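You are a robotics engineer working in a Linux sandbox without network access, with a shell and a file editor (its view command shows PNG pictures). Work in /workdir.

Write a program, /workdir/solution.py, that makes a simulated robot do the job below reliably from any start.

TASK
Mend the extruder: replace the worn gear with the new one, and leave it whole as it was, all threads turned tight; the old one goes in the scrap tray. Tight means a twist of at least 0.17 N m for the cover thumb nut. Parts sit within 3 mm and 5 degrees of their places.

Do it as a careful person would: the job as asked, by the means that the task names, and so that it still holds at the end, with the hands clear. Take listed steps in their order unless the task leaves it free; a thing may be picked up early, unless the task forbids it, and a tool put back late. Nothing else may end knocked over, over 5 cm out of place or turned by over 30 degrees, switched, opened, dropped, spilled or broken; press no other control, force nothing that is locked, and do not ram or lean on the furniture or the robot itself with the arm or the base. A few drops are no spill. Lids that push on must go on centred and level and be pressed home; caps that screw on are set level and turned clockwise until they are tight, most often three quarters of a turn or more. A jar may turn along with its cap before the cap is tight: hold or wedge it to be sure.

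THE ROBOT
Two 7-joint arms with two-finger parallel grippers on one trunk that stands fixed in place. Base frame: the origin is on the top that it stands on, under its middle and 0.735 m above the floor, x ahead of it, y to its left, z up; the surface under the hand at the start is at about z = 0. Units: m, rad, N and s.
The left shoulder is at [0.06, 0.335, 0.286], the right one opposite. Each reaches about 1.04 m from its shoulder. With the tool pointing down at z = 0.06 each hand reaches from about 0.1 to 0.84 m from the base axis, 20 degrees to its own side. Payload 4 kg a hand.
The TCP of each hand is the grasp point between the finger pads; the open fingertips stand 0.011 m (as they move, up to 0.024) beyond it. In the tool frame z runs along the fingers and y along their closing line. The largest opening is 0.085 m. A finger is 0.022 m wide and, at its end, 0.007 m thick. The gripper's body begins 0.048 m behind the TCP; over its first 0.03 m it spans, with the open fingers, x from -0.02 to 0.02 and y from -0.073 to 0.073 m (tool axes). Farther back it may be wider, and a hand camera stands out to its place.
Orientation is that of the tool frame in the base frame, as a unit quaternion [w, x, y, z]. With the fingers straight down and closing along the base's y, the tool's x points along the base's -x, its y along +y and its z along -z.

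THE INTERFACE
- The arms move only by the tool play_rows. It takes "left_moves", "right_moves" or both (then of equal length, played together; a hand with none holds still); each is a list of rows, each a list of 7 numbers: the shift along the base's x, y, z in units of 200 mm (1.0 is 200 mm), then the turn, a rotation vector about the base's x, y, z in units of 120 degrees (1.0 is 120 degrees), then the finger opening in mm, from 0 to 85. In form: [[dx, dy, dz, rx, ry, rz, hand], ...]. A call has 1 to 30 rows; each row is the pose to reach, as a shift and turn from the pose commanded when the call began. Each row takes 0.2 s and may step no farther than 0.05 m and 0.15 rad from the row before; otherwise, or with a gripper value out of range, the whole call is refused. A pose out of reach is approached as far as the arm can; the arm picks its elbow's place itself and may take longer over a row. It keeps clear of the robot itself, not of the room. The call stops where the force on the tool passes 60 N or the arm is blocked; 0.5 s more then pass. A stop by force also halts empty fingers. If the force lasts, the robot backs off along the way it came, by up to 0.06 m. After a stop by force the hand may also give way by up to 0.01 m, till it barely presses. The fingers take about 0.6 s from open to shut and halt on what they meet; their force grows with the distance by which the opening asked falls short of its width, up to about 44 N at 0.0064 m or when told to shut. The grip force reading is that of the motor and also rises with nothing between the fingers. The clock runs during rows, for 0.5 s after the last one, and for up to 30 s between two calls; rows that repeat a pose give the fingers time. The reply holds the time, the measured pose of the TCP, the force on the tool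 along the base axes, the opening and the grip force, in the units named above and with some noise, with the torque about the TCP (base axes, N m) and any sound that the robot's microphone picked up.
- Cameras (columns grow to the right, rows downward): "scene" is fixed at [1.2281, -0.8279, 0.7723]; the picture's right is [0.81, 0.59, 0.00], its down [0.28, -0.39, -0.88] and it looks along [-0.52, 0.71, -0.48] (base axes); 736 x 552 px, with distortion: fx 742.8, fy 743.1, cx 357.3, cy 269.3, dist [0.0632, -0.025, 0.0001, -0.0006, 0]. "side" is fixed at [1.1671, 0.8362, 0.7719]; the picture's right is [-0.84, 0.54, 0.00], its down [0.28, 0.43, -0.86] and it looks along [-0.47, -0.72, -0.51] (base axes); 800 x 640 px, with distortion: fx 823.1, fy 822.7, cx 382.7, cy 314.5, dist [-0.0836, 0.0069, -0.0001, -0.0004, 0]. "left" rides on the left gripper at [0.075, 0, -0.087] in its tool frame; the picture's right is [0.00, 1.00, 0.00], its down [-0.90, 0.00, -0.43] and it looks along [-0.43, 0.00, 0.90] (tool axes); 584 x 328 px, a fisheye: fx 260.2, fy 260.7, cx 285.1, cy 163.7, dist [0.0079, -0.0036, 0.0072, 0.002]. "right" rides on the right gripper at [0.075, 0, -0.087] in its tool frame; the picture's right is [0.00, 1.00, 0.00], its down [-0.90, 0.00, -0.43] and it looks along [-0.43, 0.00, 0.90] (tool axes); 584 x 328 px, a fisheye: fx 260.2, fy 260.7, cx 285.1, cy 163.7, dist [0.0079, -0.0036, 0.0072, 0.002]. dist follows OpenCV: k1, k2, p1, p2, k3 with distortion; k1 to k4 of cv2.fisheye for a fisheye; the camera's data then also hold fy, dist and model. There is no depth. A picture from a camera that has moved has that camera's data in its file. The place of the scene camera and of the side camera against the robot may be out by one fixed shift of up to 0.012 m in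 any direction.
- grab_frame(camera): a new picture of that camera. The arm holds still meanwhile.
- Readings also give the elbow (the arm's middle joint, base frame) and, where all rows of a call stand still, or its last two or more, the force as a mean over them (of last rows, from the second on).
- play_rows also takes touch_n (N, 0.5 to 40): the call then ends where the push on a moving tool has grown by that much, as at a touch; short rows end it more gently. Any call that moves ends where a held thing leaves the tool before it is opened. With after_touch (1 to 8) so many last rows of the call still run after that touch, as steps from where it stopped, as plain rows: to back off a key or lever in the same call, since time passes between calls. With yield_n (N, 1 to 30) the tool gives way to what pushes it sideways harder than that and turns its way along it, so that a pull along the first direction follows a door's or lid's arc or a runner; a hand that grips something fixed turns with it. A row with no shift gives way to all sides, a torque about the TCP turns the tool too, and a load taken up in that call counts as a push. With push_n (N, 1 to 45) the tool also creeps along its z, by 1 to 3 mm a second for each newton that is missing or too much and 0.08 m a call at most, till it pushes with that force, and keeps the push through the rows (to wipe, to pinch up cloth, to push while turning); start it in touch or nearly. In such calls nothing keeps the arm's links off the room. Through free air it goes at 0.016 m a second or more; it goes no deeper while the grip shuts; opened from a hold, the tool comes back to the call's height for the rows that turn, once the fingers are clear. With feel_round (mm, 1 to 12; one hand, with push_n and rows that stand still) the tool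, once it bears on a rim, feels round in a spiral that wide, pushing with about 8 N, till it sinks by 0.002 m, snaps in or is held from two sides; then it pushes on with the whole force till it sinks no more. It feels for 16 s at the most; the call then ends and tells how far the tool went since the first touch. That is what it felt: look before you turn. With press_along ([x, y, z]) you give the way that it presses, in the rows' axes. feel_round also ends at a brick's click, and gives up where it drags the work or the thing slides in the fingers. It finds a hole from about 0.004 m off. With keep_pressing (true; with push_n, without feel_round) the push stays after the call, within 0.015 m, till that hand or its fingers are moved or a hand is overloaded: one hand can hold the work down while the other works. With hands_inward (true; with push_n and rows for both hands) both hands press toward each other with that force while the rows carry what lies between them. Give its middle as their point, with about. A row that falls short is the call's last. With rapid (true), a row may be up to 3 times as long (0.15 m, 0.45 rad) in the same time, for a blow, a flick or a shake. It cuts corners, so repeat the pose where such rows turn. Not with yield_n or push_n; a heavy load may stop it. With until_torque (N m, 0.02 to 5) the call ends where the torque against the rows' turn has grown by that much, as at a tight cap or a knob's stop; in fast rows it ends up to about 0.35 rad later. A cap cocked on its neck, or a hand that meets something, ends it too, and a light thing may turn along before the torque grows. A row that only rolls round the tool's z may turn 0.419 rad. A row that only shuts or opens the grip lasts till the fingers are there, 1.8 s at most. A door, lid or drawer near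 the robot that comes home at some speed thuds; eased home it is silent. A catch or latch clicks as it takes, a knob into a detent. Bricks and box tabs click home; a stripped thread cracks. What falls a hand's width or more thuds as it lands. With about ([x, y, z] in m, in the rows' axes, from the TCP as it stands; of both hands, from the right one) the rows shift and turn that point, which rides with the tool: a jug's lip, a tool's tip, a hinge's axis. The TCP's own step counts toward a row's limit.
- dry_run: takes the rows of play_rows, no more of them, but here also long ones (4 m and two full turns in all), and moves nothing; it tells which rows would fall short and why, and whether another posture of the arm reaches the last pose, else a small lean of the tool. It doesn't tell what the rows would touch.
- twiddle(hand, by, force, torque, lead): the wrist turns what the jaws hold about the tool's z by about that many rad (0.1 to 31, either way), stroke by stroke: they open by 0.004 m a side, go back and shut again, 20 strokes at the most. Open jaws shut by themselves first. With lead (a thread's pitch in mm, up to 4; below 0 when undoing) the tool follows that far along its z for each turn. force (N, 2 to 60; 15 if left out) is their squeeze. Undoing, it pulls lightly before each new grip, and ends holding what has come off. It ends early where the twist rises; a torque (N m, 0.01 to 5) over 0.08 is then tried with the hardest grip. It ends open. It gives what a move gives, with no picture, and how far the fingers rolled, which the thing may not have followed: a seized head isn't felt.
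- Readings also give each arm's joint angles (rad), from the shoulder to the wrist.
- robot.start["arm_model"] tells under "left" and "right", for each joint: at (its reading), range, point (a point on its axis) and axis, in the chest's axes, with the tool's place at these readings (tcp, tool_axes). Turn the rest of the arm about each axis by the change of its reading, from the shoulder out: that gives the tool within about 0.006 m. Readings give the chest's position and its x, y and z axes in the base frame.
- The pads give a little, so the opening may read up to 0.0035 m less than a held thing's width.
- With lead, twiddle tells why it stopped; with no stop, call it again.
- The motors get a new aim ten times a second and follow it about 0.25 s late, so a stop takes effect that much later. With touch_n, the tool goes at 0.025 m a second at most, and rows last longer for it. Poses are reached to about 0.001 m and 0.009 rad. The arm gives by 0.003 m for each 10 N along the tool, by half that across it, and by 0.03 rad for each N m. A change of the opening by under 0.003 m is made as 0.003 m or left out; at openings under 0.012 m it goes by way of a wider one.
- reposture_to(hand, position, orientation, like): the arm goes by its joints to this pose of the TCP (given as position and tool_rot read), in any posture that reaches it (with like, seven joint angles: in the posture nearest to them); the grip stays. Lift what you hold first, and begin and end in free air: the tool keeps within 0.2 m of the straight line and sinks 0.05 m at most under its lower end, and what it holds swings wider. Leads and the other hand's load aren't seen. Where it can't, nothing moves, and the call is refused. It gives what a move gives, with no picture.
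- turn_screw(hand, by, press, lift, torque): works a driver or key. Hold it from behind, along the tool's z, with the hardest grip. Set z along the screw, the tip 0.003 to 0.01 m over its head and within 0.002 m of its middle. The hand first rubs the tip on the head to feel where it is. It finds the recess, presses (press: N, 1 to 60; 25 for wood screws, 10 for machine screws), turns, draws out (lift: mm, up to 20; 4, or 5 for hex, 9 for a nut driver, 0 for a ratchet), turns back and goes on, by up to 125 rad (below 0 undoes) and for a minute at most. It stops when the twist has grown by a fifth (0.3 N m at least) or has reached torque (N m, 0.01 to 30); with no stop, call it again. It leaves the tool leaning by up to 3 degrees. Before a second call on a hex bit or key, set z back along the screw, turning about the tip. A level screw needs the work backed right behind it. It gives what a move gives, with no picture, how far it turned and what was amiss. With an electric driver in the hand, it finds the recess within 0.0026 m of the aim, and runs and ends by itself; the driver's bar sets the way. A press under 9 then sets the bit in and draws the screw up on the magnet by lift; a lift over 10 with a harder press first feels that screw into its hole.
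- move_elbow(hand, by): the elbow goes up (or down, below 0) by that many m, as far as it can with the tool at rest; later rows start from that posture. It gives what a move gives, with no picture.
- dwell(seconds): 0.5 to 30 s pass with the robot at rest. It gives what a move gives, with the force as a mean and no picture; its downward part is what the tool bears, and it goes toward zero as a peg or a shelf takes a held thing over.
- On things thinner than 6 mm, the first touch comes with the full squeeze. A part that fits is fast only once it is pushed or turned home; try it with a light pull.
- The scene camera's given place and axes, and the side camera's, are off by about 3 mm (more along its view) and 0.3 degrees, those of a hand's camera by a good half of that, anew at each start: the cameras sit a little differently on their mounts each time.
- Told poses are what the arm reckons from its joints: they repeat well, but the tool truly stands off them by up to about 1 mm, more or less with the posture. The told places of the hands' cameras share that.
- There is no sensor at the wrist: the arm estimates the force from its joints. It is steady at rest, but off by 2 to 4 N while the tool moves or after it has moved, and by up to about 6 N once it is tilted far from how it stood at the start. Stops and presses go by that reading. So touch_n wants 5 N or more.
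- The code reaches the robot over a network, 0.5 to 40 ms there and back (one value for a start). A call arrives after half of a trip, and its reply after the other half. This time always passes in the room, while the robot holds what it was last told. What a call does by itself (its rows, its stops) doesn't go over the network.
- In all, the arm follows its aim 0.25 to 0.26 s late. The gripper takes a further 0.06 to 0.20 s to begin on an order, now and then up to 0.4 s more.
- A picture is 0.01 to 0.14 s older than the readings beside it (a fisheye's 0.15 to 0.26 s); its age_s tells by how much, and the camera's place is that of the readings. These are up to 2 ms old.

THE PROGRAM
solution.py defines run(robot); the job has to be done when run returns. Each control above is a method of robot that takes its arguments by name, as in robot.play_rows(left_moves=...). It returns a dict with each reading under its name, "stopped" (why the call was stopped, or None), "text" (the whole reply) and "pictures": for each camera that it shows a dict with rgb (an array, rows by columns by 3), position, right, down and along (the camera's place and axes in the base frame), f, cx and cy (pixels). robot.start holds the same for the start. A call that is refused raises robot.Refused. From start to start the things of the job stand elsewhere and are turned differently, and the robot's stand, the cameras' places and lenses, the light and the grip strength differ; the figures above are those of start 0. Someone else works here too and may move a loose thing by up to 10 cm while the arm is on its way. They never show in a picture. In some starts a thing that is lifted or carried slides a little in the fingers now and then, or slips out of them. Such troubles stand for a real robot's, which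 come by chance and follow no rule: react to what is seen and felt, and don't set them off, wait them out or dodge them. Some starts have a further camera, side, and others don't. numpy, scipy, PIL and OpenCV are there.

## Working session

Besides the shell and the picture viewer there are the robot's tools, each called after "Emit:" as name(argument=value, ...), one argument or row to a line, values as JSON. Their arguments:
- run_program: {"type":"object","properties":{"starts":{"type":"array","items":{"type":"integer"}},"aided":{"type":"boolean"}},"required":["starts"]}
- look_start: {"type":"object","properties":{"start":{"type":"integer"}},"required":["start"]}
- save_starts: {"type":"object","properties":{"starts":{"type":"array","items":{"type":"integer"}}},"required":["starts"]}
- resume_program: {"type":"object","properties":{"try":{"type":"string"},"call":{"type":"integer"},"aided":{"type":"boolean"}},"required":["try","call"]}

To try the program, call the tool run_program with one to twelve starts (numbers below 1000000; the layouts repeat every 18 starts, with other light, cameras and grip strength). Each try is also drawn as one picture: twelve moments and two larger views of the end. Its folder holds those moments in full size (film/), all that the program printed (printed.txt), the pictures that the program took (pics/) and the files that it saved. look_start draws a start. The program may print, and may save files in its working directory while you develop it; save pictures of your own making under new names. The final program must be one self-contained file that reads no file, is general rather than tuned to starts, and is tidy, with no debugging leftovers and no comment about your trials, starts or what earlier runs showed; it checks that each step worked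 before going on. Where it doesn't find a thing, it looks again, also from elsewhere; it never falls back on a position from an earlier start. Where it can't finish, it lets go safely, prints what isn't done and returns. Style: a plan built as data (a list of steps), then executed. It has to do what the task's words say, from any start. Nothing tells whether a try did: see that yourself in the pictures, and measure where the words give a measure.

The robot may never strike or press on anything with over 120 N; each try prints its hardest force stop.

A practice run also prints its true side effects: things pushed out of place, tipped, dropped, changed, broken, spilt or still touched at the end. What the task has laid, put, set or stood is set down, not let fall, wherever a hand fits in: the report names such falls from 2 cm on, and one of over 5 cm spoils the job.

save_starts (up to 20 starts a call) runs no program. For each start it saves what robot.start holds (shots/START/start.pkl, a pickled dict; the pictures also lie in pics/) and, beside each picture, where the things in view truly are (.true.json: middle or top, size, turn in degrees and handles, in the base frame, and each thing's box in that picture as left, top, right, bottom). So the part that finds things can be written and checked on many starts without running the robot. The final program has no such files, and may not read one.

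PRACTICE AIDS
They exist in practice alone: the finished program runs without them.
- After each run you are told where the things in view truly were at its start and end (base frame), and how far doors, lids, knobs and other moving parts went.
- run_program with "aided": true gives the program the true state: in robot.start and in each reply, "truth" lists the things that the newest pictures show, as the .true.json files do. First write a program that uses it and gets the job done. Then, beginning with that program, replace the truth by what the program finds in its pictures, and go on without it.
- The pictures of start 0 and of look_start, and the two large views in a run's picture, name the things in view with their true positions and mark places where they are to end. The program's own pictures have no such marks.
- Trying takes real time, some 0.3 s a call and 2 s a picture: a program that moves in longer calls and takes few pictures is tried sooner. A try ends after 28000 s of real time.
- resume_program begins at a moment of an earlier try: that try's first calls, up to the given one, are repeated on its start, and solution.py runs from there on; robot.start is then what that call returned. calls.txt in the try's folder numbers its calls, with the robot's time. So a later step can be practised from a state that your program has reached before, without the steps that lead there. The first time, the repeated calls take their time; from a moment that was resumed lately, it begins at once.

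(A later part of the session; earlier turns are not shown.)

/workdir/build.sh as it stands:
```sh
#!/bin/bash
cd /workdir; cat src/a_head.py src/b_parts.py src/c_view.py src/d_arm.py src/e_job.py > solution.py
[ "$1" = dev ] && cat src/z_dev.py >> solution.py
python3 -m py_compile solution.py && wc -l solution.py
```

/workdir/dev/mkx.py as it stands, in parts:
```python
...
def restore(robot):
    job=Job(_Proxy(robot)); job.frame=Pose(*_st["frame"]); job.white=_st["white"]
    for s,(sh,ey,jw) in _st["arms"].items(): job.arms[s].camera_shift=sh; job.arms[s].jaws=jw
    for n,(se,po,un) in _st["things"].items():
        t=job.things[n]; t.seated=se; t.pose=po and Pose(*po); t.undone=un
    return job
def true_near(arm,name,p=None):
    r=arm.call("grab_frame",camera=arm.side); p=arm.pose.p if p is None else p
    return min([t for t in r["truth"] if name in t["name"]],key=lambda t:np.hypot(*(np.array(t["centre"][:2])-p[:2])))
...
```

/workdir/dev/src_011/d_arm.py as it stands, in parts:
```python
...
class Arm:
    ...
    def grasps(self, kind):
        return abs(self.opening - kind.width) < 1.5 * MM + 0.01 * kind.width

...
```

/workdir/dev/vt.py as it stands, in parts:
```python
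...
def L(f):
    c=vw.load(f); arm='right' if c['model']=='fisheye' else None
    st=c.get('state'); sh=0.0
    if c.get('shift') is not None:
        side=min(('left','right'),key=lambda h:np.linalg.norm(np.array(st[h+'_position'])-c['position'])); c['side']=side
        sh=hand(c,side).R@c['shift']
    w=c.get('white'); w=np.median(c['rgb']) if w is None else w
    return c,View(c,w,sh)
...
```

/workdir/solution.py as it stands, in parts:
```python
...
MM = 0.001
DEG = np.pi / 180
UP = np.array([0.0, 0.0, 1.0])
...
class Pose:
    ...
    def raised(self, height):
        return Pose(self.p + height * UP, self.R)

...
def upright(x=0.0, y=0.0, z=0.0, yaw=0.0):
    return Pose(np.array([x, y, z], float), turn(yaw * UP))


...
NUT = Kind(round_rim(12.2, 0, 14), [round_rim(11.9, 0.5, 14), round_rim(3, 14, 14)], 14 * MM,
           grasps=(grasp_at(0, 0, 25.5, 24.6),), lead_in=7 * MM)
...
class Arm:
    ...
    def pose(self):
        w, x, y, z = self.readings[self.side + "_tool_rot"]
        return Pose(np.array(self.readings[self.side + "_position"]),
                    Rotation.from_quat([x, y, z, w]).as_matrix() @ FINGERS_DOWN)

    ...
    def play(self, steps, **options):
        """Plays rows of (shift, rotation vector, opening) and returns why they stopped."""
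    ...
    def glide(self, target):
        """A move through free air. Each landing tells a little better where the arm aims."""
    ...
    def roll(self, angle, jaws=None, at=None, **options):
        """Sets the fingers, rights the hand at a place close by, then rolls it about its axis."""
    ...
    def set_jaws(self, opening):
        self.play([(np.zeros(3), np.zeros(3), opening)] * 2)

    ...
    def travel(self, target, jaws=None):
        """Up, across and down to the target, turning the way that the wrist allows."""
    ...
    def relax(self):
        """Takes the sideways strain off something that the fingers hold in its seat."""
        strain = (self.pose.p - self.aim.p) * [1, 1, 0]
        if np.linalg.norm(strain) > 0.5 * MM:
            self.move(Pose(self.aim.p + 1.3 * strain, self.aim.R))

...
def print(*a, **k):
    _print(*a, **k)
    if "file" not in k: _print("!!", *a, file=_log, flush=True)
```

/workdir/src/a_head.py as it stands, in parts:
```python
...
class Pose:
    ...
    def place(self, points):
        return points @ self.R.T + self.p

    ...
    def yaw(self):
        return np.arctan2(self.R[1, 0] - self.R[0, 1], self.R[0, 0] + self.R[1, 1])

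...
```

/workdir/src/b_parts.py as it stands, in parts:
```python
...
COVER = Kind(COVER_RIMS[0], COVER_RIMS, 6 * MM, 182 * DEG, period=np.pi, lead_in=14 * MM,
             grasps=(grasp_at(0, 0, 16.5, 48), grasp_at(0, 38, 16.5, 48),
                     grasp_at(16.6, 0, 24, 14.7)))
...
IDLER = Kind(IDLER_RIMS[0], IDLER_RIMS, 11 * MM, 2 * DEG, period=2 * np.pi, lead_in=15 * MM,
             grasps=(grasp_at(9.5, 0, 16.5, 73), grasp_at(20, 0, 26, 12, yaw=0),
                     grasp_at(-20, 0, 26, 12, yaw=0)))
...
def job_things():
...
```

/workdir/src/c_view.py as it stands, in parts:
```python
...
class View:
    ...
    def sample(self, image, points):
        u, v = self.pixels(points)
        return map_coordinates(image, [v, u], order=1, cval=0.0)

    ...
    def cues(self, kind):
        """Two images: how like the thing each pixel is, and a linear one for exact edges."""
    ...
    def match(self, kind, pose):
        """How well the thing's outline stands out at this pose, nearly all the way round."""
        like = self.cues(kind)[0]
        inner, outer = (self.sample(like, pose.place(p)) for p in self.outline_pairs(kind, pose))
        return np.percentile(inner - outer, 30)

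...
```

```bash
cd /workdir; grep -n "^STEP\|^!!" runs/016_start14/log.txt; awk '/STEP install idler/,/STEP install bearing/' runs/016_start14/log.txt | sed 's/ t=[0-9.]*//; s/move<//' | cut -c1-170 | head -40
```

```text
1:STEP spread arms call 0
5:STEP find extruder call 3
20:STEP search new gear call 16
26:STEP search tray call 20
29:STEP remove first nut call 21
110:STEP check cover call 88
116:STEP remove second nut call 92
198:STEP check cover call 160
204:STEP remove cover call 164
224:STEP remove bearing call 178
245:STEP remove idler call 193
266:STEP scrap worn gear call 208
281:!! scrap worn gear: the worn gear slipped out of the fingers
325:STEP install new gear call 248
361:STEP install idler call 272
371:!! install idler: the fingers did not get hold of the idler
437:STEP install bearing call 322
463:STEP install cover call 338
493:STEP start thread first nut call 357
531:STEP tighten first nut call 382
592:STEP check cover call 440
597:STEP start thread second nut call 443
635:STEP tighten second nut call 468
700:STEP check cover call 530
705:STEP recover call 533
707:STEP withdraw call 534
709:!! The extruder is whole again with its new gear, and the worn gear is in the tray.
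STEP install idler call 272
    = best_grasp 0 (443.0 123.5 27.5) yaw-90.5 tilt0.0 room 15
  #273 r glide  (443.0 124.1 167.3) yaw-90.2 tilt0.2 F(0 -2 0) Tz-0.11 o=84.9/0 w=0.59 ez=0.58 
  #274 r glide  (443.0 123.6 72.5) yaw-90.6 tilt0.3 F(0 -1 3) Tz0.03 o=85.2/0 w=0.56 ez=0.55 
  #275 PIC p035 right
    = spot idler r20 (435.1 125.4 11.0) yaw-0.7 tilt0.0 m1.00
  #276 r glide  (444.4 125.6 72.7) yaw-90.6 tilt0.3 F(-1 -1 1) Tz-0.02 o=85.2/0 w=0.57 ez=0.54 
  #277 r feel_down {'touch_n': 7} (445.0 124.7 27.2) yaw-90.6 tilt0.3 F(-0 -2 4) Tz-0.09 o=84.9/0 w=0.56 ez=0.52 
    = feel_down short -0.3
  #278 r set_jaws<close_on  (447.3 126.8 35.5) yaw-90.9 tilt0.3 F(-1 -1 12) Tz-0.31 o=0.0/31 w=0.55 ez=0.52 
!! install idler: the fingers did not get hold of the idler
  #279 r set_jaws<recover  (447.1 126.3 35.4) yaw-91.0 tilt0.2 F(-1 -0 1) Tz-0.28 o=30.0/0 w=0.55 ez=0.52 
  #280 r glide  (445.0 124.8 168.2) yaw-91.0 tilt0.2 F(0 -1 2) Tz-0.17 o=30.0/0 w=0.57 ez=0.58 
    = best_grasp 0 (444.6 125.2 27.5) yaw-90.7 tilt0.0 room 14
  #281 r glide  (444.9 125.2 72.0) yaw-90.6 tilt0.2 F(-0 -0 2) Tz-0.33 o=85.2/0 w=0.56 ez=0.54 
  #282 PIC p036 right
    = spot idler r20 None
    = spot idler r110 (491.5 183.8 11.0) yaw8.2 tilt0.0 m1.00
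    = best_grasp 1 (511.3 186.7 37.0) yaw-171.8 tilt0.0 room 27
  #283 r glide  (444.9 125.1 168.4) yaw-90.6 tilt0.1 F(-0 0 0) Tz-0.30 o=85.2/0 w=0.58 ez=0.58 
  #284 r roll<travel  (444.0 125.7 167.1) yaw-171.1 tilt0.2 F(0 -1 1) Tz-0.10 o=25.5/0 w=-0.34 ez=0.55 
  #285 r glide  (511.4 186.7 167.4) yaw-171.6 tilt0.0 F(-0 -2 2) Tz-0.08 o=25.5/0 w=-0.52 ez=0.47 
  #286 r glide  (511.6 187.0 81.9) yaw-172.1 tilt0.0 F(-0 -1 1) Tz-0.08 o=25.5/0 w=-0.46 ez=0.44 
  #287 PIC p037 right
    = spot idler r20 (492.0 184.0 11.0) yaw7.9 tilt0.0 m1.00
  #288 r glide  (511.7 186.9 82.1) yaw-172.1 tilt0.1 F(-0 -1 1) Tz-0.08 o=25.5/0 w=-0.46 ez=0.44 
  #289 r feel_down {'touch_n': 7} (511.8 186.6 37.3) yaw-172.1 tilt0.0 F(-0 -1 2) Tz-0.19 o=25.5/0 w=-0.45 ez=0.42 
    = feel_down short 0.3
  #290 r set_jaws<close_on  (511.7 186.6 37.3) yaw-172.1 tilt0.0 F(0 -1 2) Tz-0.17 o=12.0/41 w=-0.45 ez=0.42 
  #291 r glide  (511.8 186.7 67.2) yaw-172.1 tilt0.1 F(0 -2 2) Tz-0.08 o=12.0/41 w=-0.46 ez=0.44 
  #292 PIC p038 right
      truth in hand idler arm (11.8 6.1 -26.2) tilt 1
    = grip_seen idler depth0 (21.2 0.5 -26.3) yaw178.9 tilt0.6 was (19.9 -0.2 -26.3) yaw-180.0 tilt0.0
  #293 r glide  (511.9 186.9 168.1) yaw-172.1 tilt0.1 F(1 -0 2) Tz-0.11 o=12.0/40 w=-0.52 ez=0.46 
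    = free_place (-54.0 206.0 11.0) yaw0.0 tilt0.0
  #294 r glide  (483.7 184.3 167.7) yaw-177.9 tilt0.1 F(0 0 2) Tz-0.12 o=12.0/41 w=-0.59 ez=0.49 
  #295 r glide  (483.4 185.0 78.0) yaw-177.8 tilt0.2 F(0 -1 1) Tz-0.17 o=12.0/40 w=-0.55 ez=0.46 
  #296 PIC p039 right
      truth in hand idler arm (11.6 6.6 -26.0) tilt 1
  #297 r feel_down {'touch_n': 6} (483.2 184.9 47.5) yaw-177.8 tilt0.1 F(0 -2 2) Tz-0.08 o=12.0/41 w=-0.53 ez=0.45 
```

```bash
cd /workdir; cp solution.py dev/sol_016.py; cat > dev/x2.py <<'E'
def run(robot):
    job=restore(robot); arm=job.right; nut=job.things["first nut"]; g=NUT.grasps[0]
    hand=upright(*(nut.pose@g.hand).p,arm.aim.yaw).raised(MM)
    arm.travel(hand.raised(.03),g.opening); arm.glide(hand)
    arm.roll(1.0-arm.wrist)
    def steps(n,d,tag):
        for k in range(n):
            s=[(np.zeros(3),UP*d,arm.jaws)]*3
            arm.play(s); tz=arm.readings["right_torque"][2]
            t=true_near(arm,"thumb nut") if k%2 else None
            print(tag,k,"yaw %.1f Tz %.3f"%(arm.pose.yaw/DEG,tz),t and t["yaw"])
    steps(6,-0.03,"free")
    arm.set_jaws(0); arm.relax(); print("closed",arm.readings["right_torque"][2],arm.readings["right_gripper_force"],true_near(arm,"thumb nut")["yaw"])
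    steps(16,-0.03,"on")
    steps(30,0.06,"off")
    arm.set_jaws(g.opening); steps(4,0.03,"free back")
E
python3 dev/mkx.py 016_start14 440 14 dev/x2.py
```

```text
1274 solution.py
```

Emit:
resume_program(
  try="016_start14",
  call=440,
  aided=true,
)

```text
start 14: the program ran to its end; ended at 807 s after 91 calls; force stops 0; side effects: none; picture: runs/017_start14/film.png
truly, at the start (base frame, m): new gear middle [0.408, 0.058, 0.024], turned -172.0 degrees; idler arm middle [0.529, 0.001, 0.086], turned 90.0 degrees; shaft bearing middle [0.52, -0.02, 0.099], turned 90.0 degrees; gear cover middle [0.52, -0.02, 0.098], turned 90.0 degrees; cover thumb nut middle [0.52, -0.072, 0.108], turned 90.0 degrees; cover thumb nut middle [0.52, 0.032, 0.108], turned 90.0 degrees; worn gear middle [0.52, -0.02, 0.082], turned 90.0 degrees; extruder scrap top [0.595, 0.205, 0.015], turned 90.0 degrees; leaflet middle [0.228, -0.036, 0.133], turned 83.0 degrees; scrap tray middle [0.595, 0.205, 0.023], turned 90.0 degrees; extruder body middle [0.52, -0.02, 0.059], turned 90.0 degrees; extruder service board middle [0.52, -0.02, 0.011], turned 90.0 degrees
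truly, at the end (base frame, m): new gear middle [0.52, -0.022, 0.082], turned -161.0 degrees; idler arm middle [0.529, -0.001, 0.086], turned 91.0 degrees; shaft bearing middle [0.52, -0.022, 0.099], turned 87.0 degrees; gear cover middle [0.52, -0.022, 0.098], turned 90.0 degrees; cover thumb nut middle [0.52, -0.074, 0.108], turned 170.0 degrees; cover thumb nut middle [0.522, 0.101, 0.018], turned -178.0 degrees; worn gear middle [0.594, 0.205, 0.028], turned 142.0 degrees; extruder scrap top [0.595, 0.205, 0.015], turned 90.0 degrees; extruder body middle [0.52, -0.022, 0.059], turned 91.0 degrees; extruder service board middle [0.52, -0.02, 0.011], turned 90.0 degrees; leaflet middle [0.228, -0.036, 0.133], turned 83.0 degrees; scrap tray middle [0.595, 0.205, 0.023], turned 90.0 degrees
free 0 yaw -59.6 Tz 0.000 None
free 1 yaw -61.3 Tz -0.210 89.0
free 2 yaw -63.0 Tz -0.210 None
free 3 yaw -64.5 Tz -0.240 89.0
free 4 yaw -66.3 Tz -0.230 None
free 5 yaw -68.1 Tz -0.340 89.0
closed -0.29 41.1 89.0
on 0 yaw -69.6 Tz -0.240 None
on 1 yaw -71.6 Tz -0.330 89.0
on 2 yaw -73.0 Tz -0.300 None
on 3 yaw -74.9 Tz -0.170 89.0
on 4 yaw -76.4 Tz -0.120 None
on 5 yaw -77.9 Tz 0.110 87.0
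on 6 yaw -79.6 Tz -0.040 None
on 7 yaw -81.1 Tz -0.010 85.0
on 8 yaw -83.1 Tz 0.020 None
on 9 yaw -84.8 Tz 0.070 82.0
on 10 yaw -86.4 Tz 0.150 None
on 11 yaw -88.2 Tz 0.100 80.0
on 12 yaw -89.9 Tz 0.100 None
on 13 yaw -91.5 Tz 0.150 77.0
on 14 yaw -93.4 Tz 0.180 None
on 15 yaw -94.9 Tz 0.260 75.0
off 0 yaw -92.4 Tz -0.230 None
off 1 yaw -89.0 Tz -0.330 76.0
off 2 yaw -85.9 Tz -0.520 None
off 3 yaw -82.5 Tz -0.430 80.0
off 4 yaw -79.1 Tz -0.420 None
off 5 yaw -75.5 Tz -0.440 87.0
off 6 yaw -72.0 Tz -0.110 None
off 7 yaw -68.6 Tz -0.320 93.0
off 8 yaw -65.0 Tz -0.080 None
off 9 yaw -61.6 Tz -0.410 101.0
off 10 yaw -58.2 Tz -0.250 None
off 11 yaw -54.6 Tz -0.290 108.0
off 12 yaw -51.0 Tz -0.150 None
off 13 yaw -47.5 Tz -0.240 115.0
off 14 yaw -44.0 Tz -0.080 None
off 15 yaw -40.9 Tz -0.120 121.0
off 16 yaw -37.4 Tz -0.060 None
off 17 yaw -34.0 Tz -0.080 128.0
off 18 yaw -30.6 Tz -0.170 None
off 19 yaw -27.1 Tz -0.160 135.0
off 20 yaw -23.7 Tz -0.230 None
off 21 yaw -20.1 Tz -0.140 142.0
off 22 yaw -16.6 Tz -0.240 None
off 23 yaw -13.0 Tz -0.270 149.0
off 24 yaw -9.6 Tz -0.020 None
off 25 yaw -6.3 Tz -0.060 156.0
off 26 yaw -2.7 Tz -0.070 None
off 27 yaw 0.3 Tz 0.000 163.0
off 28 yaw 4.1 Tz -0.070 None
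off 29 yaw 7.3 Tz -0.060 170.0
free back 0 yaw 9.1 Tz -0.120 None
free back 1 yaw 10.9 Tz -0.120 170.0
free back 2 yaw 12.7 Tz -0.310 None
free back 3 yaw 14.3 Tz -0.180 170.0
```

```bash
cd /workdir; for s in 12 4 15 16 17 2 6 14; do echo "== $s"; grep -h "= check_cover\|= measure_ex" runs/016_start$s/log.txt | sed 's/ white.*//; s/ 0.0) yaw/ /; s/ tilt0.0//; s/ *= check_cover//; s/ *= measure_extruder//' | tr '\n' '|'; echo; done; dev/lg 016_start16 322 415 130 | grep -v "roll<screw_down  \|r roll  " 
```

```text
== 12
 (520.6 -170.3 -0.1 shift (0.10 -0.04 1.29)| (520.3 -171.0 -0.3| (520.3 -171.7 0.1| (520.7 -171.3 0.3| (521.1 -171.7 -0.2| (520.6 -170.1 0.0|
== 4
 (569.6 -70.5 -0.1 shift (1.47 -1.73 -1.94)| (568.7 -71.7 -0.7| (568.4 -71.7 -0.2| (568.5 -72.1 -0.5| (567.8 -71.5 -1.1| (568.0 -70.5 -1.1|
== 15
 (570.3 -70.3 0.0 shift (-1.61 0.01 3.52)| (570.7 -70.9 0.2| (571.3 -70.6 0.0| (571.7 -70.8 0.1| (572.3 -70.8 0.0| (572.8 -71.3 -0.4|
== 16
 (569.6 -69.1 -0.1 shift (-0.83 -0.45 -0.06)| (569.3 -69.8 -0.4| (569.4 -69.1 -0.4| (569.3 -68.3 -0.6| (569.3 -69.1 -0.2| (568.9 -68.5 -0.1|
== 17
 (570.2 -120.6 0.1 shift (0.84 -0.70 -4.67)| (570.0 -121.6 -0.0| (570.2 -121.2 0.1| (570.8 -121.8 0.1| (570.9 -122.3 0.0| (571.2 -122.6 -0.0|
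== 2
 (569.7 29.7 0.0 shift (3.05 1.27 0.47)| (569.5 29.0 -0.0| (569.3 28.9 -0.1| (570.0 29.0 -0.0| (569.5 28.8 -0.1| (569.1 28.7 -0.1|
== 6
 (519.9 -19.3 -0.0 shift (0.60 -0.33 -1.86)| (519.1 -20.4 -0.6| (519.2 -20.4 -0.1| (519.1 -20.6 0.1| (518.9 -20.6 -0.6| (518.5 -20.5 -0.1|
== 14
 (520.6 -20.3 -0.1 shift (1.31 0.13 0.24)| (520.0 -21.2 -0.1| (519.5 -21.6 0.8| (520.2 -22.1 0.8| (521.0 -22.3 0.3| (521.4 -21.9 -0.4|
  #322 r feel_down {8} (569.9 -68.5 110.7) yaw-90.6 F(-2 0 7) Tz-0.16 o=48.1/43 w=1.04 ez=0.58 
    = feel_down short -0.9
  #323 r set_jaws<let_go  (569.9 -68.7 110.7) yaw-90.6 F(-0 1 0) Tz-0.05 o=62.3/0 w=1.04 ez=0.58 
  #324 r install  (569.4 -68.5 142.0) yaw-90.2 tilt0.5 F(0 0 -1) Tz-0.31 o=62.3/0 w=1.05 ez=0.59 
  #325 r glide  (568.8 -69.0 151.7) yaw-89.7 F(-1 -1 1) Tz0.01 o=85.1/0 w=1.05 ez=0.59 
  #326 PIC p049 right
    = check_cover (569.3 -68.3 0.0) yaw-0.6
STEP start thread first nut call 326
    = best_grasp 0 (611.6 -184.4 36.5) yaw-90.0 room 18
  #327 r glide  (569.2 -68.9 168.0) yaw-89.8 F(-1 1 0) Tz-0.16 o=85.1/0 w=1.06 ez=0.60 
  #328 r glide  (611.4 -185.4 168.0) yaw-89.7 F(-1 1 -0) Tz-0.05 o=38.8/0 w=1.27 ez=0.60 
  #329 r glide  (611.7 -184.5 81.4) yaw-90.2 F(0 -0 0) Tz-0.03 o=38.8/0 w=1.25 ez=0.57 
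  #330 PIC p050 right
    = spot first nut r20 (611.0 -184.6 11.0) yaw-0.0 m1.00
  #331 r glide  (611.8 -184.5 81.8) yaw-90.2 F(0 -0 0) Tz-0.03 o=38.8/0 w=1.25 ez=0.57 
  #332 r feel_down {7} (611.0 -184.6 36.7) yaw-90.2 F(-1 0 0) Tz0.12 o=38.8/0 w=1.25 ez=0.55 
    = feel_down short 0.2
  #333 r set_jaws<close_on  (611.0 -184.6 36.7) yaw-90.2 F(-1 1 0) Tz0.08 o=24.9/42 w=1.25 ez=0.55 
  #334 r take_loose  (611.1 -184.7 35.5) yaw-90.2 F(-9 -2 19) Tz0.02 o=24.3/43 w=1.25 ez=0.55 
  #335 r glide  (611.3 -185.0 66.8) yaw-90.2 F(-1 0 1) Tz-0.15 o=24.3/43 w=1.25 ez=0.56 
  #336 PIC p051 right
      truth in hand cover thumb nut (-0.1 -0.3 -23.8) tilt 0
    = grip_seen first nut depth0 (-0.3 -0.1 -24.5) yaw90.2
  #337 r glide  (610.8 -185.0 168.5) yaw-90.1 F(-0 2 0) Tz-0.21 o=24.3/43 w=1.26 ez=0.60 
  #338 r roll<travel  (611.1 -184.1 167.9) yaw172.5 F(-0 1 -0) Tz-0.20 o=24.3/43 w=0.18 ez=0.52 
  #339 r glide  (567.9 -119.5 167.8) yaw-179.8 F(-0 -0 -0) Tz-0.36 o=24.3/42 w=0.21 ez=0.54 
  #340 PIC p052 right
      truth in hand cover thumb nut (-0.1 0.6 -24.8) tilt 0
    = grip_seen first nut depth0 (0.4 -0.1 -24.5) yaw90.2
  #341 r glide  (569.3 -120.7 136.3) yaw-179.9 F(-0 1 -0) Tz-0.08 o=24.3/43 w=0.23 ez=0.53 
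  #342 PIC p053 right
      truth in hand cover thumb nut (0.3 0.4 -24.3) tilt 0
  #343 r feel_down {6} (569.5 -121.6 132.0) yaw-179.9 tilt0.6 F(-1 -2 -1) Tz-0.11 o=24.3/43 w=0.23 ez=0.52 ['row 4: TOUCH']
    = feel_down short 1.0
  #344 PIC p054 right
      truth in hand cover thumb nut (0.6 0.2 -24.0) tilt 0
    = grip_seen first nut depth0 (2.0 -0.6 -25.5) yaw90.2
  #345 r insert  (569.3 -120.2 137.3) yaw-179.9 F(-1 0 0) Tz-0.24 o=24.3/42 w=0.22 ez=0.53 
  #346 r glide  (570.6 -121.2 169.1) yaw-179.9 F(-1 2 -1) Tz-0.21 o=24.3/42 w=0.19 ez=0.54 
  #347 PIC p055 right
      truth in hand cover thumb nut (-0.4 -0.2 -24.1) tilt 0
    = grip_seen first nut depth0 (1.4 -0.5 -25.5) yaw90.2
  #348 r glide  (570.1 -120.4 138.2) yaw-179.9 F(-1 0 0) Tz-0.12 o=24.3/43 w=0.22 ez=0.53 
  #349 PIC p056 right
      truth in hand cover thumb nut (0.1 0.6 -24.2) tilt 0
  #350 r feel_down {6} (570.3 -122.0 131.2) yaw180.0 F(-1 0 0) Tz-0.18 o=24.3/43 w=0.23 ez=0.52 ['row 7: TOUCH']
    = feel_down short -0.8
  #351 PIC p057 right
      truth in hand cover thumb nut (1.3 -0.1 -24.2) tilt 0
    = grip_seen first nut depth0 (1.8 -0.5 -24.7) yaw90.2
  #352 r relax  (570.3 -122.0 131.2) yaw-179.9 F(-0 3 1) Tz-0.19 o=24.3/43 w=0.23 ez=0.52 
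  #353 r catch_thread  (570.3 -122.0 131.2) yaw-179.9 F(-1 3 3) Tz-0.16 o=24.3/43 w=0.23 ez=0.53 
  #354 r catch_thread  (569.5 -123.0 131.0) yaw120.3 F(1 4 3) Tz-0.06 o=24.3/43 w=-0.73 ez=0.49 
  #355 r catch_thread  (569.5 -123.1 131.0) yaw120.3 F(2 5 1) Tz-0.10 o=24.3/43 w=-0.73 ez=0.49 
  #356 r tug  (568.1 -123.4 131.0) yaw120.2 F(2 4 -8) Tz-0.14 o=24.3/43 w=-0.73 ez=0.49 
  #357 r tug  (568.2 -123.4 130.9) yaw120.3 F(-2 3 0) Tz-0.12 o=24.3/43 w=-0.73 ez=0.49 
    = tug False
  #358 r set_jaws<let_go  (569.0 -125.3 131.0) yaw120.1 F(-1 1 -0) Tz-0.14 o=38.8/0 w=-0.73 ez=0.49 
STEP tighten first nut call 358
  #359 r feel_down {8} (569.0 -120.8 127.6) yaw120.1 F(-1 -0 -0) Tz-0.06 o=38.8/0 w=-0.74 ez=0.49 
    = feel_down short 0.1
  #363 r set_jaws<close_on  (567.4 -122.7 127.4) yaw-51.4 F(-5 -1 2) Tz-0.17 o=24.3/43 w=1.18 ez=0.50 
  #364 r roll<screw_down {'until_torque': 0.25} (567.8 -122.6 127.0) yaw167.6 F(-2 -0 0) Tz-0.10 o=24.3/43 w=-0.49 ez=0.60 ['row 8
  #368 r screw_down<outer {'hand': 'right', 'by': 3.0, 'force': 20, 'torque': 0.22, 'lead': 1.0} (567.2 -125.3 127.0) yaw81.4 F(0 
  #372 r set_jaws<close_on  (568.3 -122.7 128.0) yaw-17.4 F(-5 -5 2) Tz-0.05 o=23.9/42 w=1.78 ez=0.49 
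  #373 r roll<screw_down {'until_torque': 0.25} (568.4 -121.8 127.1) yaw50.2 F(-2 -3 0) Tz-0.19 o=23.9/43 w=-2.01 ez=0.52 
  #377 r set_jaws<close_on  (567.3 -121.4 127.9) yaw-48.0 F(-5 -2 2) Tz-0.22 o=24.3/43 w=1.32 ez=0.52 
  #378 r roll<screw_down {'until_torque': 0.25} (568.1 -121.1 127.7) yaw-94.5 F(-0 1 1) Tz-0.39 o=24.3/43 w=0.83 ez=0.58 ['row 4: 
  #382 r screw_down<outer {'hand': 'right', 'by': 3.0, 'force': 20, 'torque': 0.22, 'lead': 1.0} (568.3 -124.3 127.3) yaw103.6 F(-
  #386 r set_jaws<close_on  (567.8 -122.0 127.5) yaw-22.6 tilt0.5 F(-3 -3 3) Tz-0.19 o=24.3/42 w=1.66 ez=0.48 
  #387 r roll<screw_down {'until_torque': 0.25} (568.3 -122.2 126.9) yaw45.3 F(-2 -2 1) Tz-0.05 o=23.9/43 w=-2.12 ez=0.53 
  #391 r set_jaws<close_on  (567.6 -121.6 127.5) yaw-47.0 tilt0.5 F(-2 -2 2) Tz0.22 o=24.3/43 w=1.27 ez=0.50 
  #392 r roll<screw_down {'until_torque': 0.25} (567.8 -122.2 127.0) yaw20.5 F(-4 -5 2) Tz-0.24 o=23.9/43 w=-2.43 ez=0.47 
  #396 r set_jaws<close_on  (567.1 -120.7 127.3) yaw-53.7 F(-4 -1 2) Tz-0.11 o=24.9/43 w=1.20 ez=0.52 
  #397 r roll<screw_down {'until_torque': 0.25} (568.0 -122.2 126.6) yaw13.4 F(-4 -4 1) Tz-0.20 o=24.9/43 w=-2.57 ez=0.48 
  #401 r set_jaws<close_on  (568.1 -120.8 127.7) yaw-53.0 F(-3 -1 1) Tz-0.21 o=24.3/43 w=1.23 ez=0.53 
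  #402 r roll<screw_down {'until_torque': 0.25} (570.7 -123.1 127.1) yaw138.2 F(-1 1 -0) Tz-0.13 o=23.9/43 w=-0.93 ez=0.60 ['row 9
  #406 r screw_down<outer {'hand': 'right', 'by': 3.0, 'force': 20, 'torque': 0.22, 'lead': 1.0} (569.2 -123.8 126.8) yaw77.3 F(-1
  #410 r set_jaws<close_on  (568.5 -121.9 127.8) yaw-15.7 F(-2 -2 1) Tz-0.23 o=24.3/43 w=1.77 ez=0.47 
  #411 r roll<screw_down {'until_torque': 0.25} (568.3 -121.1 127.7) yaw-49.5 tilt0.6 F(-2 1 0) Tz-0.21 o=23.9/42 w=1.36 ez=0.54 [
  #415 r screw_down<outer {'hand': 'right', 'by': 3.0, 'force': 20, 'torque': 0.22, 'lead': 1.0} (569.2 -121.0 128.0) yaw-77.5 F(-
    = screw_down undone 4.6
```

```bash
cd /workdir; for s in 12 4 15 16 17 2 6 14; do echo "== $s"; awk '/STEP start thread/{p=1} /STEP tighten/{p=0} p' runs/016_start$s/log.txt | grep "truth in hand\|grip_seen\|feel_down short\|STEP\|= tug" | sed 's/ *truth in hand cover thumb nut /T/; s/ tilt \([0-9]*\)/t\1/; s/ *= grip_seen .* depth0 (/ G(/; s/) yaw.*/)/; s/ *= feel_down short/ s/; s/STEP.*/\n/; s/ *= tug/ tug/' | tr '\n' ' ' | sed 's/tug False/ok\n/g'; done
```

```text
== 12
   s 0.6 T(-0.3 -0.2 -25.7)t0  G(0.5 0.1 -26.0) T(-0.2 -1.0 -25.5)t0  G(0.1 -0.2 -26.0) T(-0.7 -0.6 -26.4)t0  s 0.6 T(0.5 -1.0 -26.1)t0  G(0.8 -0.2 -26.6)  ok
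    s -0.0 T(-1.2 -1.0 -23.6)t0  G(0.7 0.5 -23.2) T(-0.3 -0.2 -23.0)t0  G(-1.1 -0.1 -23.2) T(-1.5 -0.4 -23.1)t0  s 0.4 T(-0.8 -0.1 -23.1)t0  G(-0.4 -0.3 -23.6)  ok
 == 4
   s 0.1 T(-1.2 0.8 -25.1)t0  G(1.0 0.0 -25.3) T(-0.1 -0.5 -25.5)t0  G(0.4 -0.0 -25.3) T(-0.7 -1.0 -25.7)t0  s 0.6 T(-0.6 -0.9 -25.4)t0  G(0.6 0.3 -25.9)  ok
    s 0.3 T(-0.4 -0.1 -25.4)t0  G(0.6 0.0 -25.0) T(-0.6 -0.8 -25.1)t1  G(-0.6 -0.2 -25.0) T(-1.1 -0.2 -25.1)t1  s 0.3 T(-1.2 -0.9 -24.8)t0  G(-0.3 -0.1 -25.3)  ok
 == 15
   s -0.3 T(-0.7 0.1 -24.9)t0  G(0.3 0.6 -25.2) T(-0.6 -0.6 -25.7)t0  G(-0.5 0.4 -25.2) T(-0.3 -0.3 -25.1)t0  s 0.3 T(-0.1 0.1 -25.0)t0  G(-0.6 -0.0 -25.5)  ok
    s -0.4 T(-1.1 0.2 -24.8)t0  G(1.1 1.1 -24.8) T(-0.7 -0.2 -24.6)t0  G(-0.9 0.5 -24.8) T(-0.8 -0.7 -25.0)t0  s 0.2 T(-0.5 0.1 -24.5)t0  G(-0.3 0.4 -25.0)  ok
 == 16
   s 0.2 T(-0.1 -0.3 -23.8)t0  G(-0.3 -0.1 -24.5) T(-0.1 0.6 -24.8)t0  G(0.4 -0.1 -24.5) T(0.3 0.4 -24.3)t0  s 1.0 T(0.6 0.2 -24.0)t0  G(2.0 -0.6 -25.5) T(-0.4 -0.2 -24.1)t0  G(1.4 -0.5 -25.5) T(0.1 0.6 -24.2)t0  s -0.8 T(1.3 -0.1 -24.2)t0  G(1.8 -0.5 -24.7)  ok
    s -0.0 T(0.3 -0.0 -24.7)t0  G(1.2 0.1 -24.6) T(-0.1 -0.3 -24.7)t0  G(0.5 -0.5 -24.6) T(-0.2 0.5 -25.1)t0  s 0.3 T(-0.1 0.1 -24.4)t0  G(0.9 -0.3 -24.9)  ok
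 == 17
   s -0.0 T(-0.9 -0.6 -25.7)t0  G(0.7 -0.2 -25.3) T(-0.3 0.5 -25.5)t1  G(-0.6 0.7 -25.3) T(-1.1 -0.3 -25.2)t0  s 0.4 T(-0.3 -0.4 -25.2)t0  G(-0.3 0.4 -25.7)  ok
    s -0.2 T(-1.2 -0.4 -24.9)t1  G(-0.1 -0.0 -24.7) T(-1.5 0.4 -24.9)t1  G(-1.4 0.4 -24.7) T(-0.4 0.1 -24.6)t1  s 0.0 T(-0.5 0.2 -24.2)t0  G(-1.0 0.2 -24.7)  ok
 == 2
   s 0.3 T(-0.3 0.4 -25.1)t0  G(0.2 -0.3 -25.1) T(-0.4 0.3 -25.1)t1  G(-0.1 0.6 -25.1) T(-1.0 0.6 -25.8)t1  s 0.2 T(-0.5 -0.5 -24.8)t0  G(0.8 0.3 -25.3)  ok
    s -0.0 T(-1.3 -0.2 -25.3)t0  G(0.8 -0.2 -25.3) T(-1.0 0.2 -25.7)t0  G(-0.4 0.8 -25.3) T(-0.9 -0.2 -25.5)t0  s 0.4 T(-1.3 0.6 -25.2)t0  G(-0.4 0.7 -25.7)  ok
 == 6
   s 0.2 T(1.4 -0.5 -24.7)t0  G(1.5 -0.5 -25.2) T(0.7 0.2 -24.7)t0  G(1.5 -0.4 -25.2) T(0.7 0.4 -24.9)t0  s 0.2 T(1.0 0.5 -24.9)t0  G(1.5 -0.2 -25.4)  ok
    s 0.1 T(0.4 0.0 -23.9)t1  G(1.3 -0.1 -24.1) T(0.1 0.4 -24.3)t1  G(0.5 0.1 -24.1) T(-0.1 0.8 -24.5)t1  s 0.4 T(0.1 0.3 -24.0)t0  G(0.6 -0.5 -24.5)  ok
 == 14
   s -0.4 T(-0.9 -0.7 -24.8)t1  G(-0.9 -0.3 -24.4) T(-1.4 0.2 -24.1)t1  G(-1.2 0.3 -24.4) T(-1.6 0.2 -24.1)t1  s 0.3 T(-1.0 0.1 -24.2)t0  G(-1.0 0.2 -24.7)  ok
    s 0.3 T(-0.7 -0.6 -25.6)t0  G(0.7 -0.0 -25.6) T(-0.4 0.3 -25.4)t0  G(-0.9 0.3 -25.6) T(-0.6 -0.2 -26.2)t0  s 0.4 T(-0.6 -0.3 -25.5)t0  G(-0.8 0.4 -26.0)  ok
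 
```

```bash
cd /workdir; dev/lg 016_start14 208 248 150
```

```text
  #208 PIC p019 right
    = spot idler r20 (433.5 123.6 11.0) yaw-0.5 m1.00
STEP scrap worn gear call 208
  #209 r glide  (443.1 123.0 168.2) yaw-89.6 F(-0 -2 -0) Tz-0.18 o=84.9/0 w=0.68 ez=0.58 
  #210 r glide  (519.3 -21.0 167.4) yaw-89.4 F(-1 1 1) Tz-0.20 o=29.7/0 w=0.97 ez=0.61 
  #211 r glide  (519.3 -22.0 133.9) yaw-89.4 F(0 -2 2) Tz-0.17 o=29.7/0 w=0.97 ez=0.60 
  #212 r feel_down {8} (519.5 -21.4 103.5) yaw-89.4 F(1 -1 2) Tz-0.04 o=29.7/0 w=0.96 ez=0.59 
    = feel_down short -0.0
  #213 r set_jaws<close_on  (519.5 -21.3 103.7) yaw-89.4 F(0 -0 2) Tz-0.06 o=15.9/41 w=0.96 ez=0.59 
  #214 r take_seated {20} (519.5 -21.5 145.6) yaw-89.4 F(-1 -1 -0) Tz-0.25 o=15.9/41 w=0.96 ez=0.60 
  #215 r glide  (519.6 -21.3 167.8) yaw-89.4 F(1 -2 1) Tz-0.22 o=15.9/41 w=0.96 ez=0.61 
    = free_place (109.0 19.0 11.0) yaw0.0
  #216 r glide  (628.8 -1.1 168.2) yaw-89.4 F(-1 -1 1) Tz-0.19 o=15.9/41 w=1.04 ez=0.52 
  #217 r glide  (628.5 -0.8 85.9) yaw-89.4 F(-0 -2 1) Tz-0.18 o=15.9/41 w=1.03 ez=0.50 
  #218 PIC p020 right
      truth in hand worn gear (-0.8 -0.4 -34.9) tilt 0
  #219 r feel_down {6} (628.5 -1.3 60.4) yaw-89.4 F(0 -2 4) Tz0.11 o=0.0/31 w=1.03 ez=0.49 ['row 8: TOUCH']
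!! scrap worn gear: the worn gear slipped out of the fingers
  #220 r set_jaws<recover  (628.4 -1.3 60.3) yaw-89.4 F(0 -2 2) Tz0.01 o=30.0/0 w=1.03 ez=0.49 
  #221 r glide  (628.0 -1.0 168.6) yaw-89.4 F(-1 -1 2) Tz-0.12 o=30.0/0 w=1.03 ez=0.52 
  #222 r glide  (628.5 -21.2 199.7) yaw-90.0 F(-0 -2 2) Tz-0.15 o=30.0/0 w=1.05 ez=0.54 
  #223 PIC p021 right
    = spot worn gear r330 (628.5 -2.8 11.0) yaw5.2 m1.00
  #224 r glide  (429.7 -368.7 350.2) yaw-89.8 F(-1 -0 2) Tz-0.13 o=30.0/0 w=1.68 ez=0.70 
    = best_grasp 0 (628.5 -2.8 45.5) yaw95.2 room 14
  #225 l glide  (628.4 -2.7 167.6) yaw95.3 F(1 0 -1) Tz-0.03 o=29.7/0 w=-0.89 ez=0.52 
  #226 l glide  (628.2 -2.4 90.6) yaw95.3 F(-3 0 -3) Tz-0.02 o=29.7/0 w=-0.88 ez=0.50 
  #227 PIC p022 left
    = spot worn gear r20 (626.7 -4.0 11.0) yaw7.0 m1.00
  #228 l glide  (626.7 -4.3 90.7) yaw96.8 F(0 1 -2) Tz-0.11 o=29.7/0 w=-0.86 ez=0.50 
  #229 l feel_down {7} (626.6 -3.7 45.6) yaw96.8 F(-0 -0 -1) Tz0.07 o=29.7/0 w=-0.85 ez=0.48 
    = feel_down short 0.1
  #230 l set_jaws<close_on  (626.7 -3.7 45.8) yaw96.8 F(0 -0 -0) Tz0.05 o=15.9/40 w=-0.85 ez=0.48 
  #231 l glide  (626.7 -3.4 76.6) yaw96.8 F(-2 0 -2) Tz0.02 o=15.9/41 w=-0.85 ez=0.49 
  #232 PIC p023 left
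      truth in hand worn gear (2.5 -0.7 -35.6) tilt 0
    = grip_seen worn gear depth0 (0.0 0.7 -34.8) yaw-89.4
  #233 l glide  (627.4 -4.0 168.4) yaw96.8 F(-0 1 -3) Tz0.04 o=15.9/41 w=-0.86 ez=0.52 
  #234 l glide  (605.3 218.0 190.2) yaw90.1 F(-1 0 -2) Tz-0.02 o=15.9/41 w=-1.27 ez=0.61 
  #235 PIC p024 left
      truth in hand worn gear (3.0 0.1 -35.2) tilt 0
    = spot tray r20 (595.4 200.5 11.0) yaw-89.8 m1.00
  #236 l glide  (595.2 220.0 190.3) yaw90.1 F(0 2 -3) Tz0.04 o=15.9/41 w=-1.27 ez=0.62 
  #237 PIC p025 left
      truth in hand worn gear (3.0 0.0 -35.3) tilt 0
    = spot tray r20 (594.5 201.8 11.0) yaw-89.8 m1.00
  #238 l glide  (594.4 202.4 168.1) yaw143.5 F(-0 2 -2) Tz0.08 o=15.9/41 w=-0.42 ez=0.61 
  #239 l glide  (595.0 202.9 89.2) yaw143.4 F(0 0 -4) Tz0.10 o=15.9/41 w=-0.42 ez=0.58 
  #240 PIC p026 left
      truth in hand worn gear (2.1 -1.1 -35.2) tilt 0
  #241 l feel_down {6} (594.7 202.8 59.8) yaw143.4 F(1 0 -2) Tz0.18 o=15.9/40 w=-0.42 ez=0.57 
  #242 l feel_down {6} (595.5 202.8 49.9) yaw143.4 F(-0 1 0) Tz0.08 o=15.9/41 w=-0.42 ez=0.57 ['row 9 (left hand): TOUCH']
    = feel_down short 0.1
  #243 l set_jaws<let_go  (595.5 202.8 49.8) yaw143.4 F(0 1 0) Tz0.10 o=29.7/0 w=-0.42 ez=0.57 
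  #244 l glide  (595.2 201.8 94.8) yaw143.4 F(1 1 -2) Tz0.02 o=29.7/0 w=-0.42 ez=0.59 
  #245 PIC p027 left
    = spot worn gear r20 (595.0 201.8 15.0) yaw45.5 m1.00
  #246 l glide  (595.1 202.4 168.4) yaw143.4 F(-0 0 -1) Tz0.07 o=29.7/0 w=-0.41 ez=0.61 
  #247 l glide  (594.1 221.8 189.8) yaw89.8 F(0 -1 -4) Tz-0.01 o=29.7/0 w=-1.26 ez=0.62 
  #248 PIC p028 left
    = spot tray r20 (595.2 202.0 11.0) yaw-89.7 m1.00
STEP install new gear call 248
```

View /workdir/runs/016_start14/film.png

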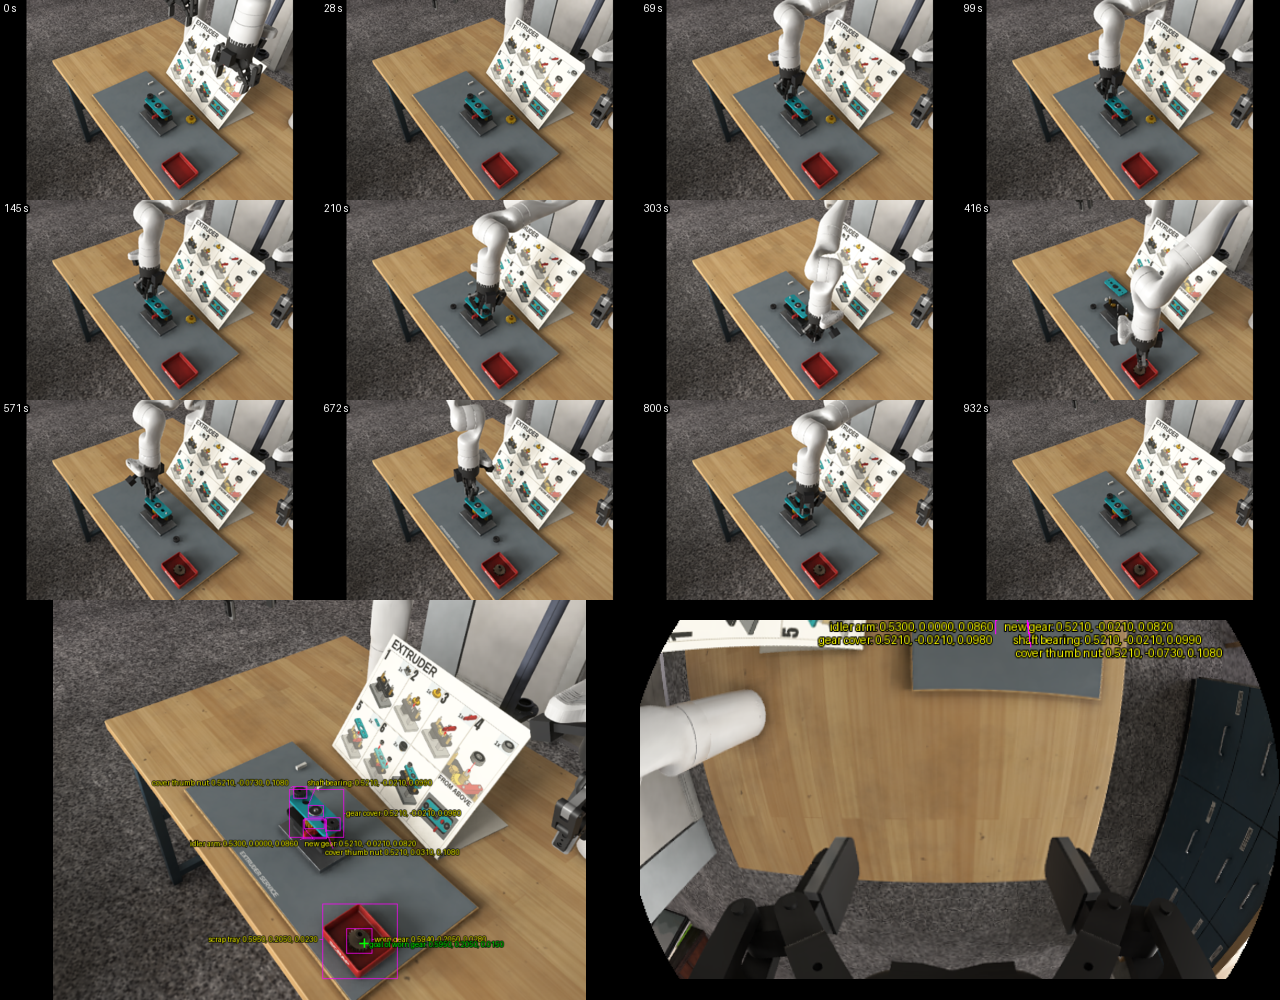

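```bash
cd /workdir; cat > dev/f5.py <<'E'
exec(open('/workdir/dev/vt.py').read())
import re
for s in (12,4,15,16,17,2,6,14):
    d=f'/workdir/runs/016_start{s}'
    log=open(d+'/log.txt').read()
    for m in re.finditer(r'PIC (p\d+) right\n    = check_cover \(([-\d.]+) ([-\d.]+) 0.0\) yaw([-\d.]+)',log):
        c,v=L(f'{d}/{m[1]}.pkl'); F=upright(float(m[2])/1e3,float(m[3])/1e3,0,float(m[4])*DEG)
        T=job_things(); out=[]
        for n in ('first nut','second nut','bearing'):
            t=T[n]; P=F@t.seat
            out.append('%s %.2f'%(n,v.match(t.kind,P)))
        h=T['idler'].seat.place(np.array([[0.039,0,IDLER.height]]))
        print(s,m[1],*out,'handle %.2f'%v.sample(v.cues(IDLER)[0],F.place(h))[0],'cover %.2f'%v.match(COVER,F@T['cover'].seat))
E
python3 dev/f5.py
```

```text
12 p010 first nut 0.00 second nut 1.00 bearing 0.95 handle 1.00 cover 1.00
12 p013 first nut 0.00 second nut 0.00 bearing 0.94 handle 1.00 cover 1.00
12 p045 first nut 0.00 second nut 0.00 bearing 0.82 handle 1.00 cover 1.00
12 p051 first nut 0.99 second nut 0.00 bearing 1.00 handle 1.00 cover 1.00
12 p057 first nut 0.96 second nut 1.00 bearing 0.98 handle 1.00 cover 1.00
4 p010 first nut 0.00 second nut 1.00 bearing 1.00 handle 1.00 cover 1.00
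4 p013 first nut 0.00 second nut 0.00 bearing 1.00 handle 1.00 cover 1.00
4 p048 first nut 0.00 second nut 0.00 bearing 1.00 handle 1.00 cover 1.00
4 p054 first nut 1.00 second nut 0.00 bearing 1.00 handle 1.00 cover 1.00
4 p060 first nut 1.00 second nut 1.00 bearing 0.99 handle 1.00 cover 1.00
15 p010 first nut 0.00 second nut 1.00 bearing 1.00 handle 1.00 cover 1.00
15 p013 first nut 0.00 second nut 0.00 bearing 1.00 handle 1.00 cover 1.00
15 p048 first nut 0.00 second nut 0.00 bearing 1.00 handle 1.00 cover 1.00
15 p054 first nut 1.00 second nut 0.00 bearing 1.00 handle 1.00 cover 1.00
15 p060 first nut 1.00 second nut 1.00 bearing 1.00 handle 1.00 cover 1.00
16 p010 first nut 0.00 second nut 1.00 bearing 1.00 handle 1.00 cover 1.00
16 p013 first nut 0.00 second nut 0.00 bearing 1.00 handle 1.00 cover 1.00
16 p049 first nut 0.00 second nut 0.00 bearing 1.00 handle 1.00 cover 1.00
16 p058 first nut 1.00 second nut 0.00 bearing 1.00 handle 1.00 cover 1.00
16 p064 first nut 1.00 second nut 1.00 bearing 1.00 handle 1.00 cover 1.00
17 p010 first nut 0.00 second nut 1.00 bearing 0.99 handle 1.00 cover 1.00
17 p013 first nut 0.00 second nut 0.00 bearing 0.97 handle 1.00 cover 1.00
17 p044 first nut 0.00 second nut 0.00 bearing 0.99 handle 1.00 cover 1.00
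17 p050 first nut 1.00 second nut 0.00 bearing 1.00 handle 1.00 cover 1.00
17 p056 first nut 1.00 second nut 1.00 bearing 0.98 handle 1.00 cover 1.00
2 p010 first nut 0.00 second nut 1.00 bearing 1.00 handle 1.00 cover 1.00
2 p013 first nut 0.00 second nut 0.00 bearing 1.00 handle 1.00 cover 1.00
2 p051 first nut 0.00 second nut 0.00 bearing 1.00 handle 1.00 cover 1.00
2 p057 first nut 1.00 second nut 0.00 bearing 1.00 handle 1.00 cover 1.00
2 p063 first nut 1.00 second nut 1.00 bearing 1.00 handle 1.00 cover 1.00
6 p010 first nut 0.00 second nut 1.00 bearing 0.86 handle 1.00 cover 1.00
6 p013 first nut 0.00 second nut 0.00 bearing 0.92 handle 1.00 cover 1.00
6 p048 first nut 0.00 second nut 0.00 bearing 0.93 handle 1.00 cover 1.00
6 p054 first nut 0.98 second nut 0.00 bearing 0.95 handle 1.00 cover 1.00
6 p060 first nut 0.86 second nut 1.00 bearing 0.90 handle 1.00 cover 1.00
14 p010 first nut 0.00 second nut 1.00 bearing 0.56 handle 1.00 cover 1.00
14 p013 first nut 0.00 second nut 0.00 bearing 0.52 handle 1.00 cover 1.00
14 p054 first nut 0.00 second nut 0.00 bearing 0.61 handle 1.00 cover 1.00
14 p060 first nut 1.00 second nut 0.00 bearing 0.82 handle 1.00 cover 1.00
14 p066 first nut 0.94 second nut 1.00 bearing 0.74 handle 1.00 cover 1.00
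```

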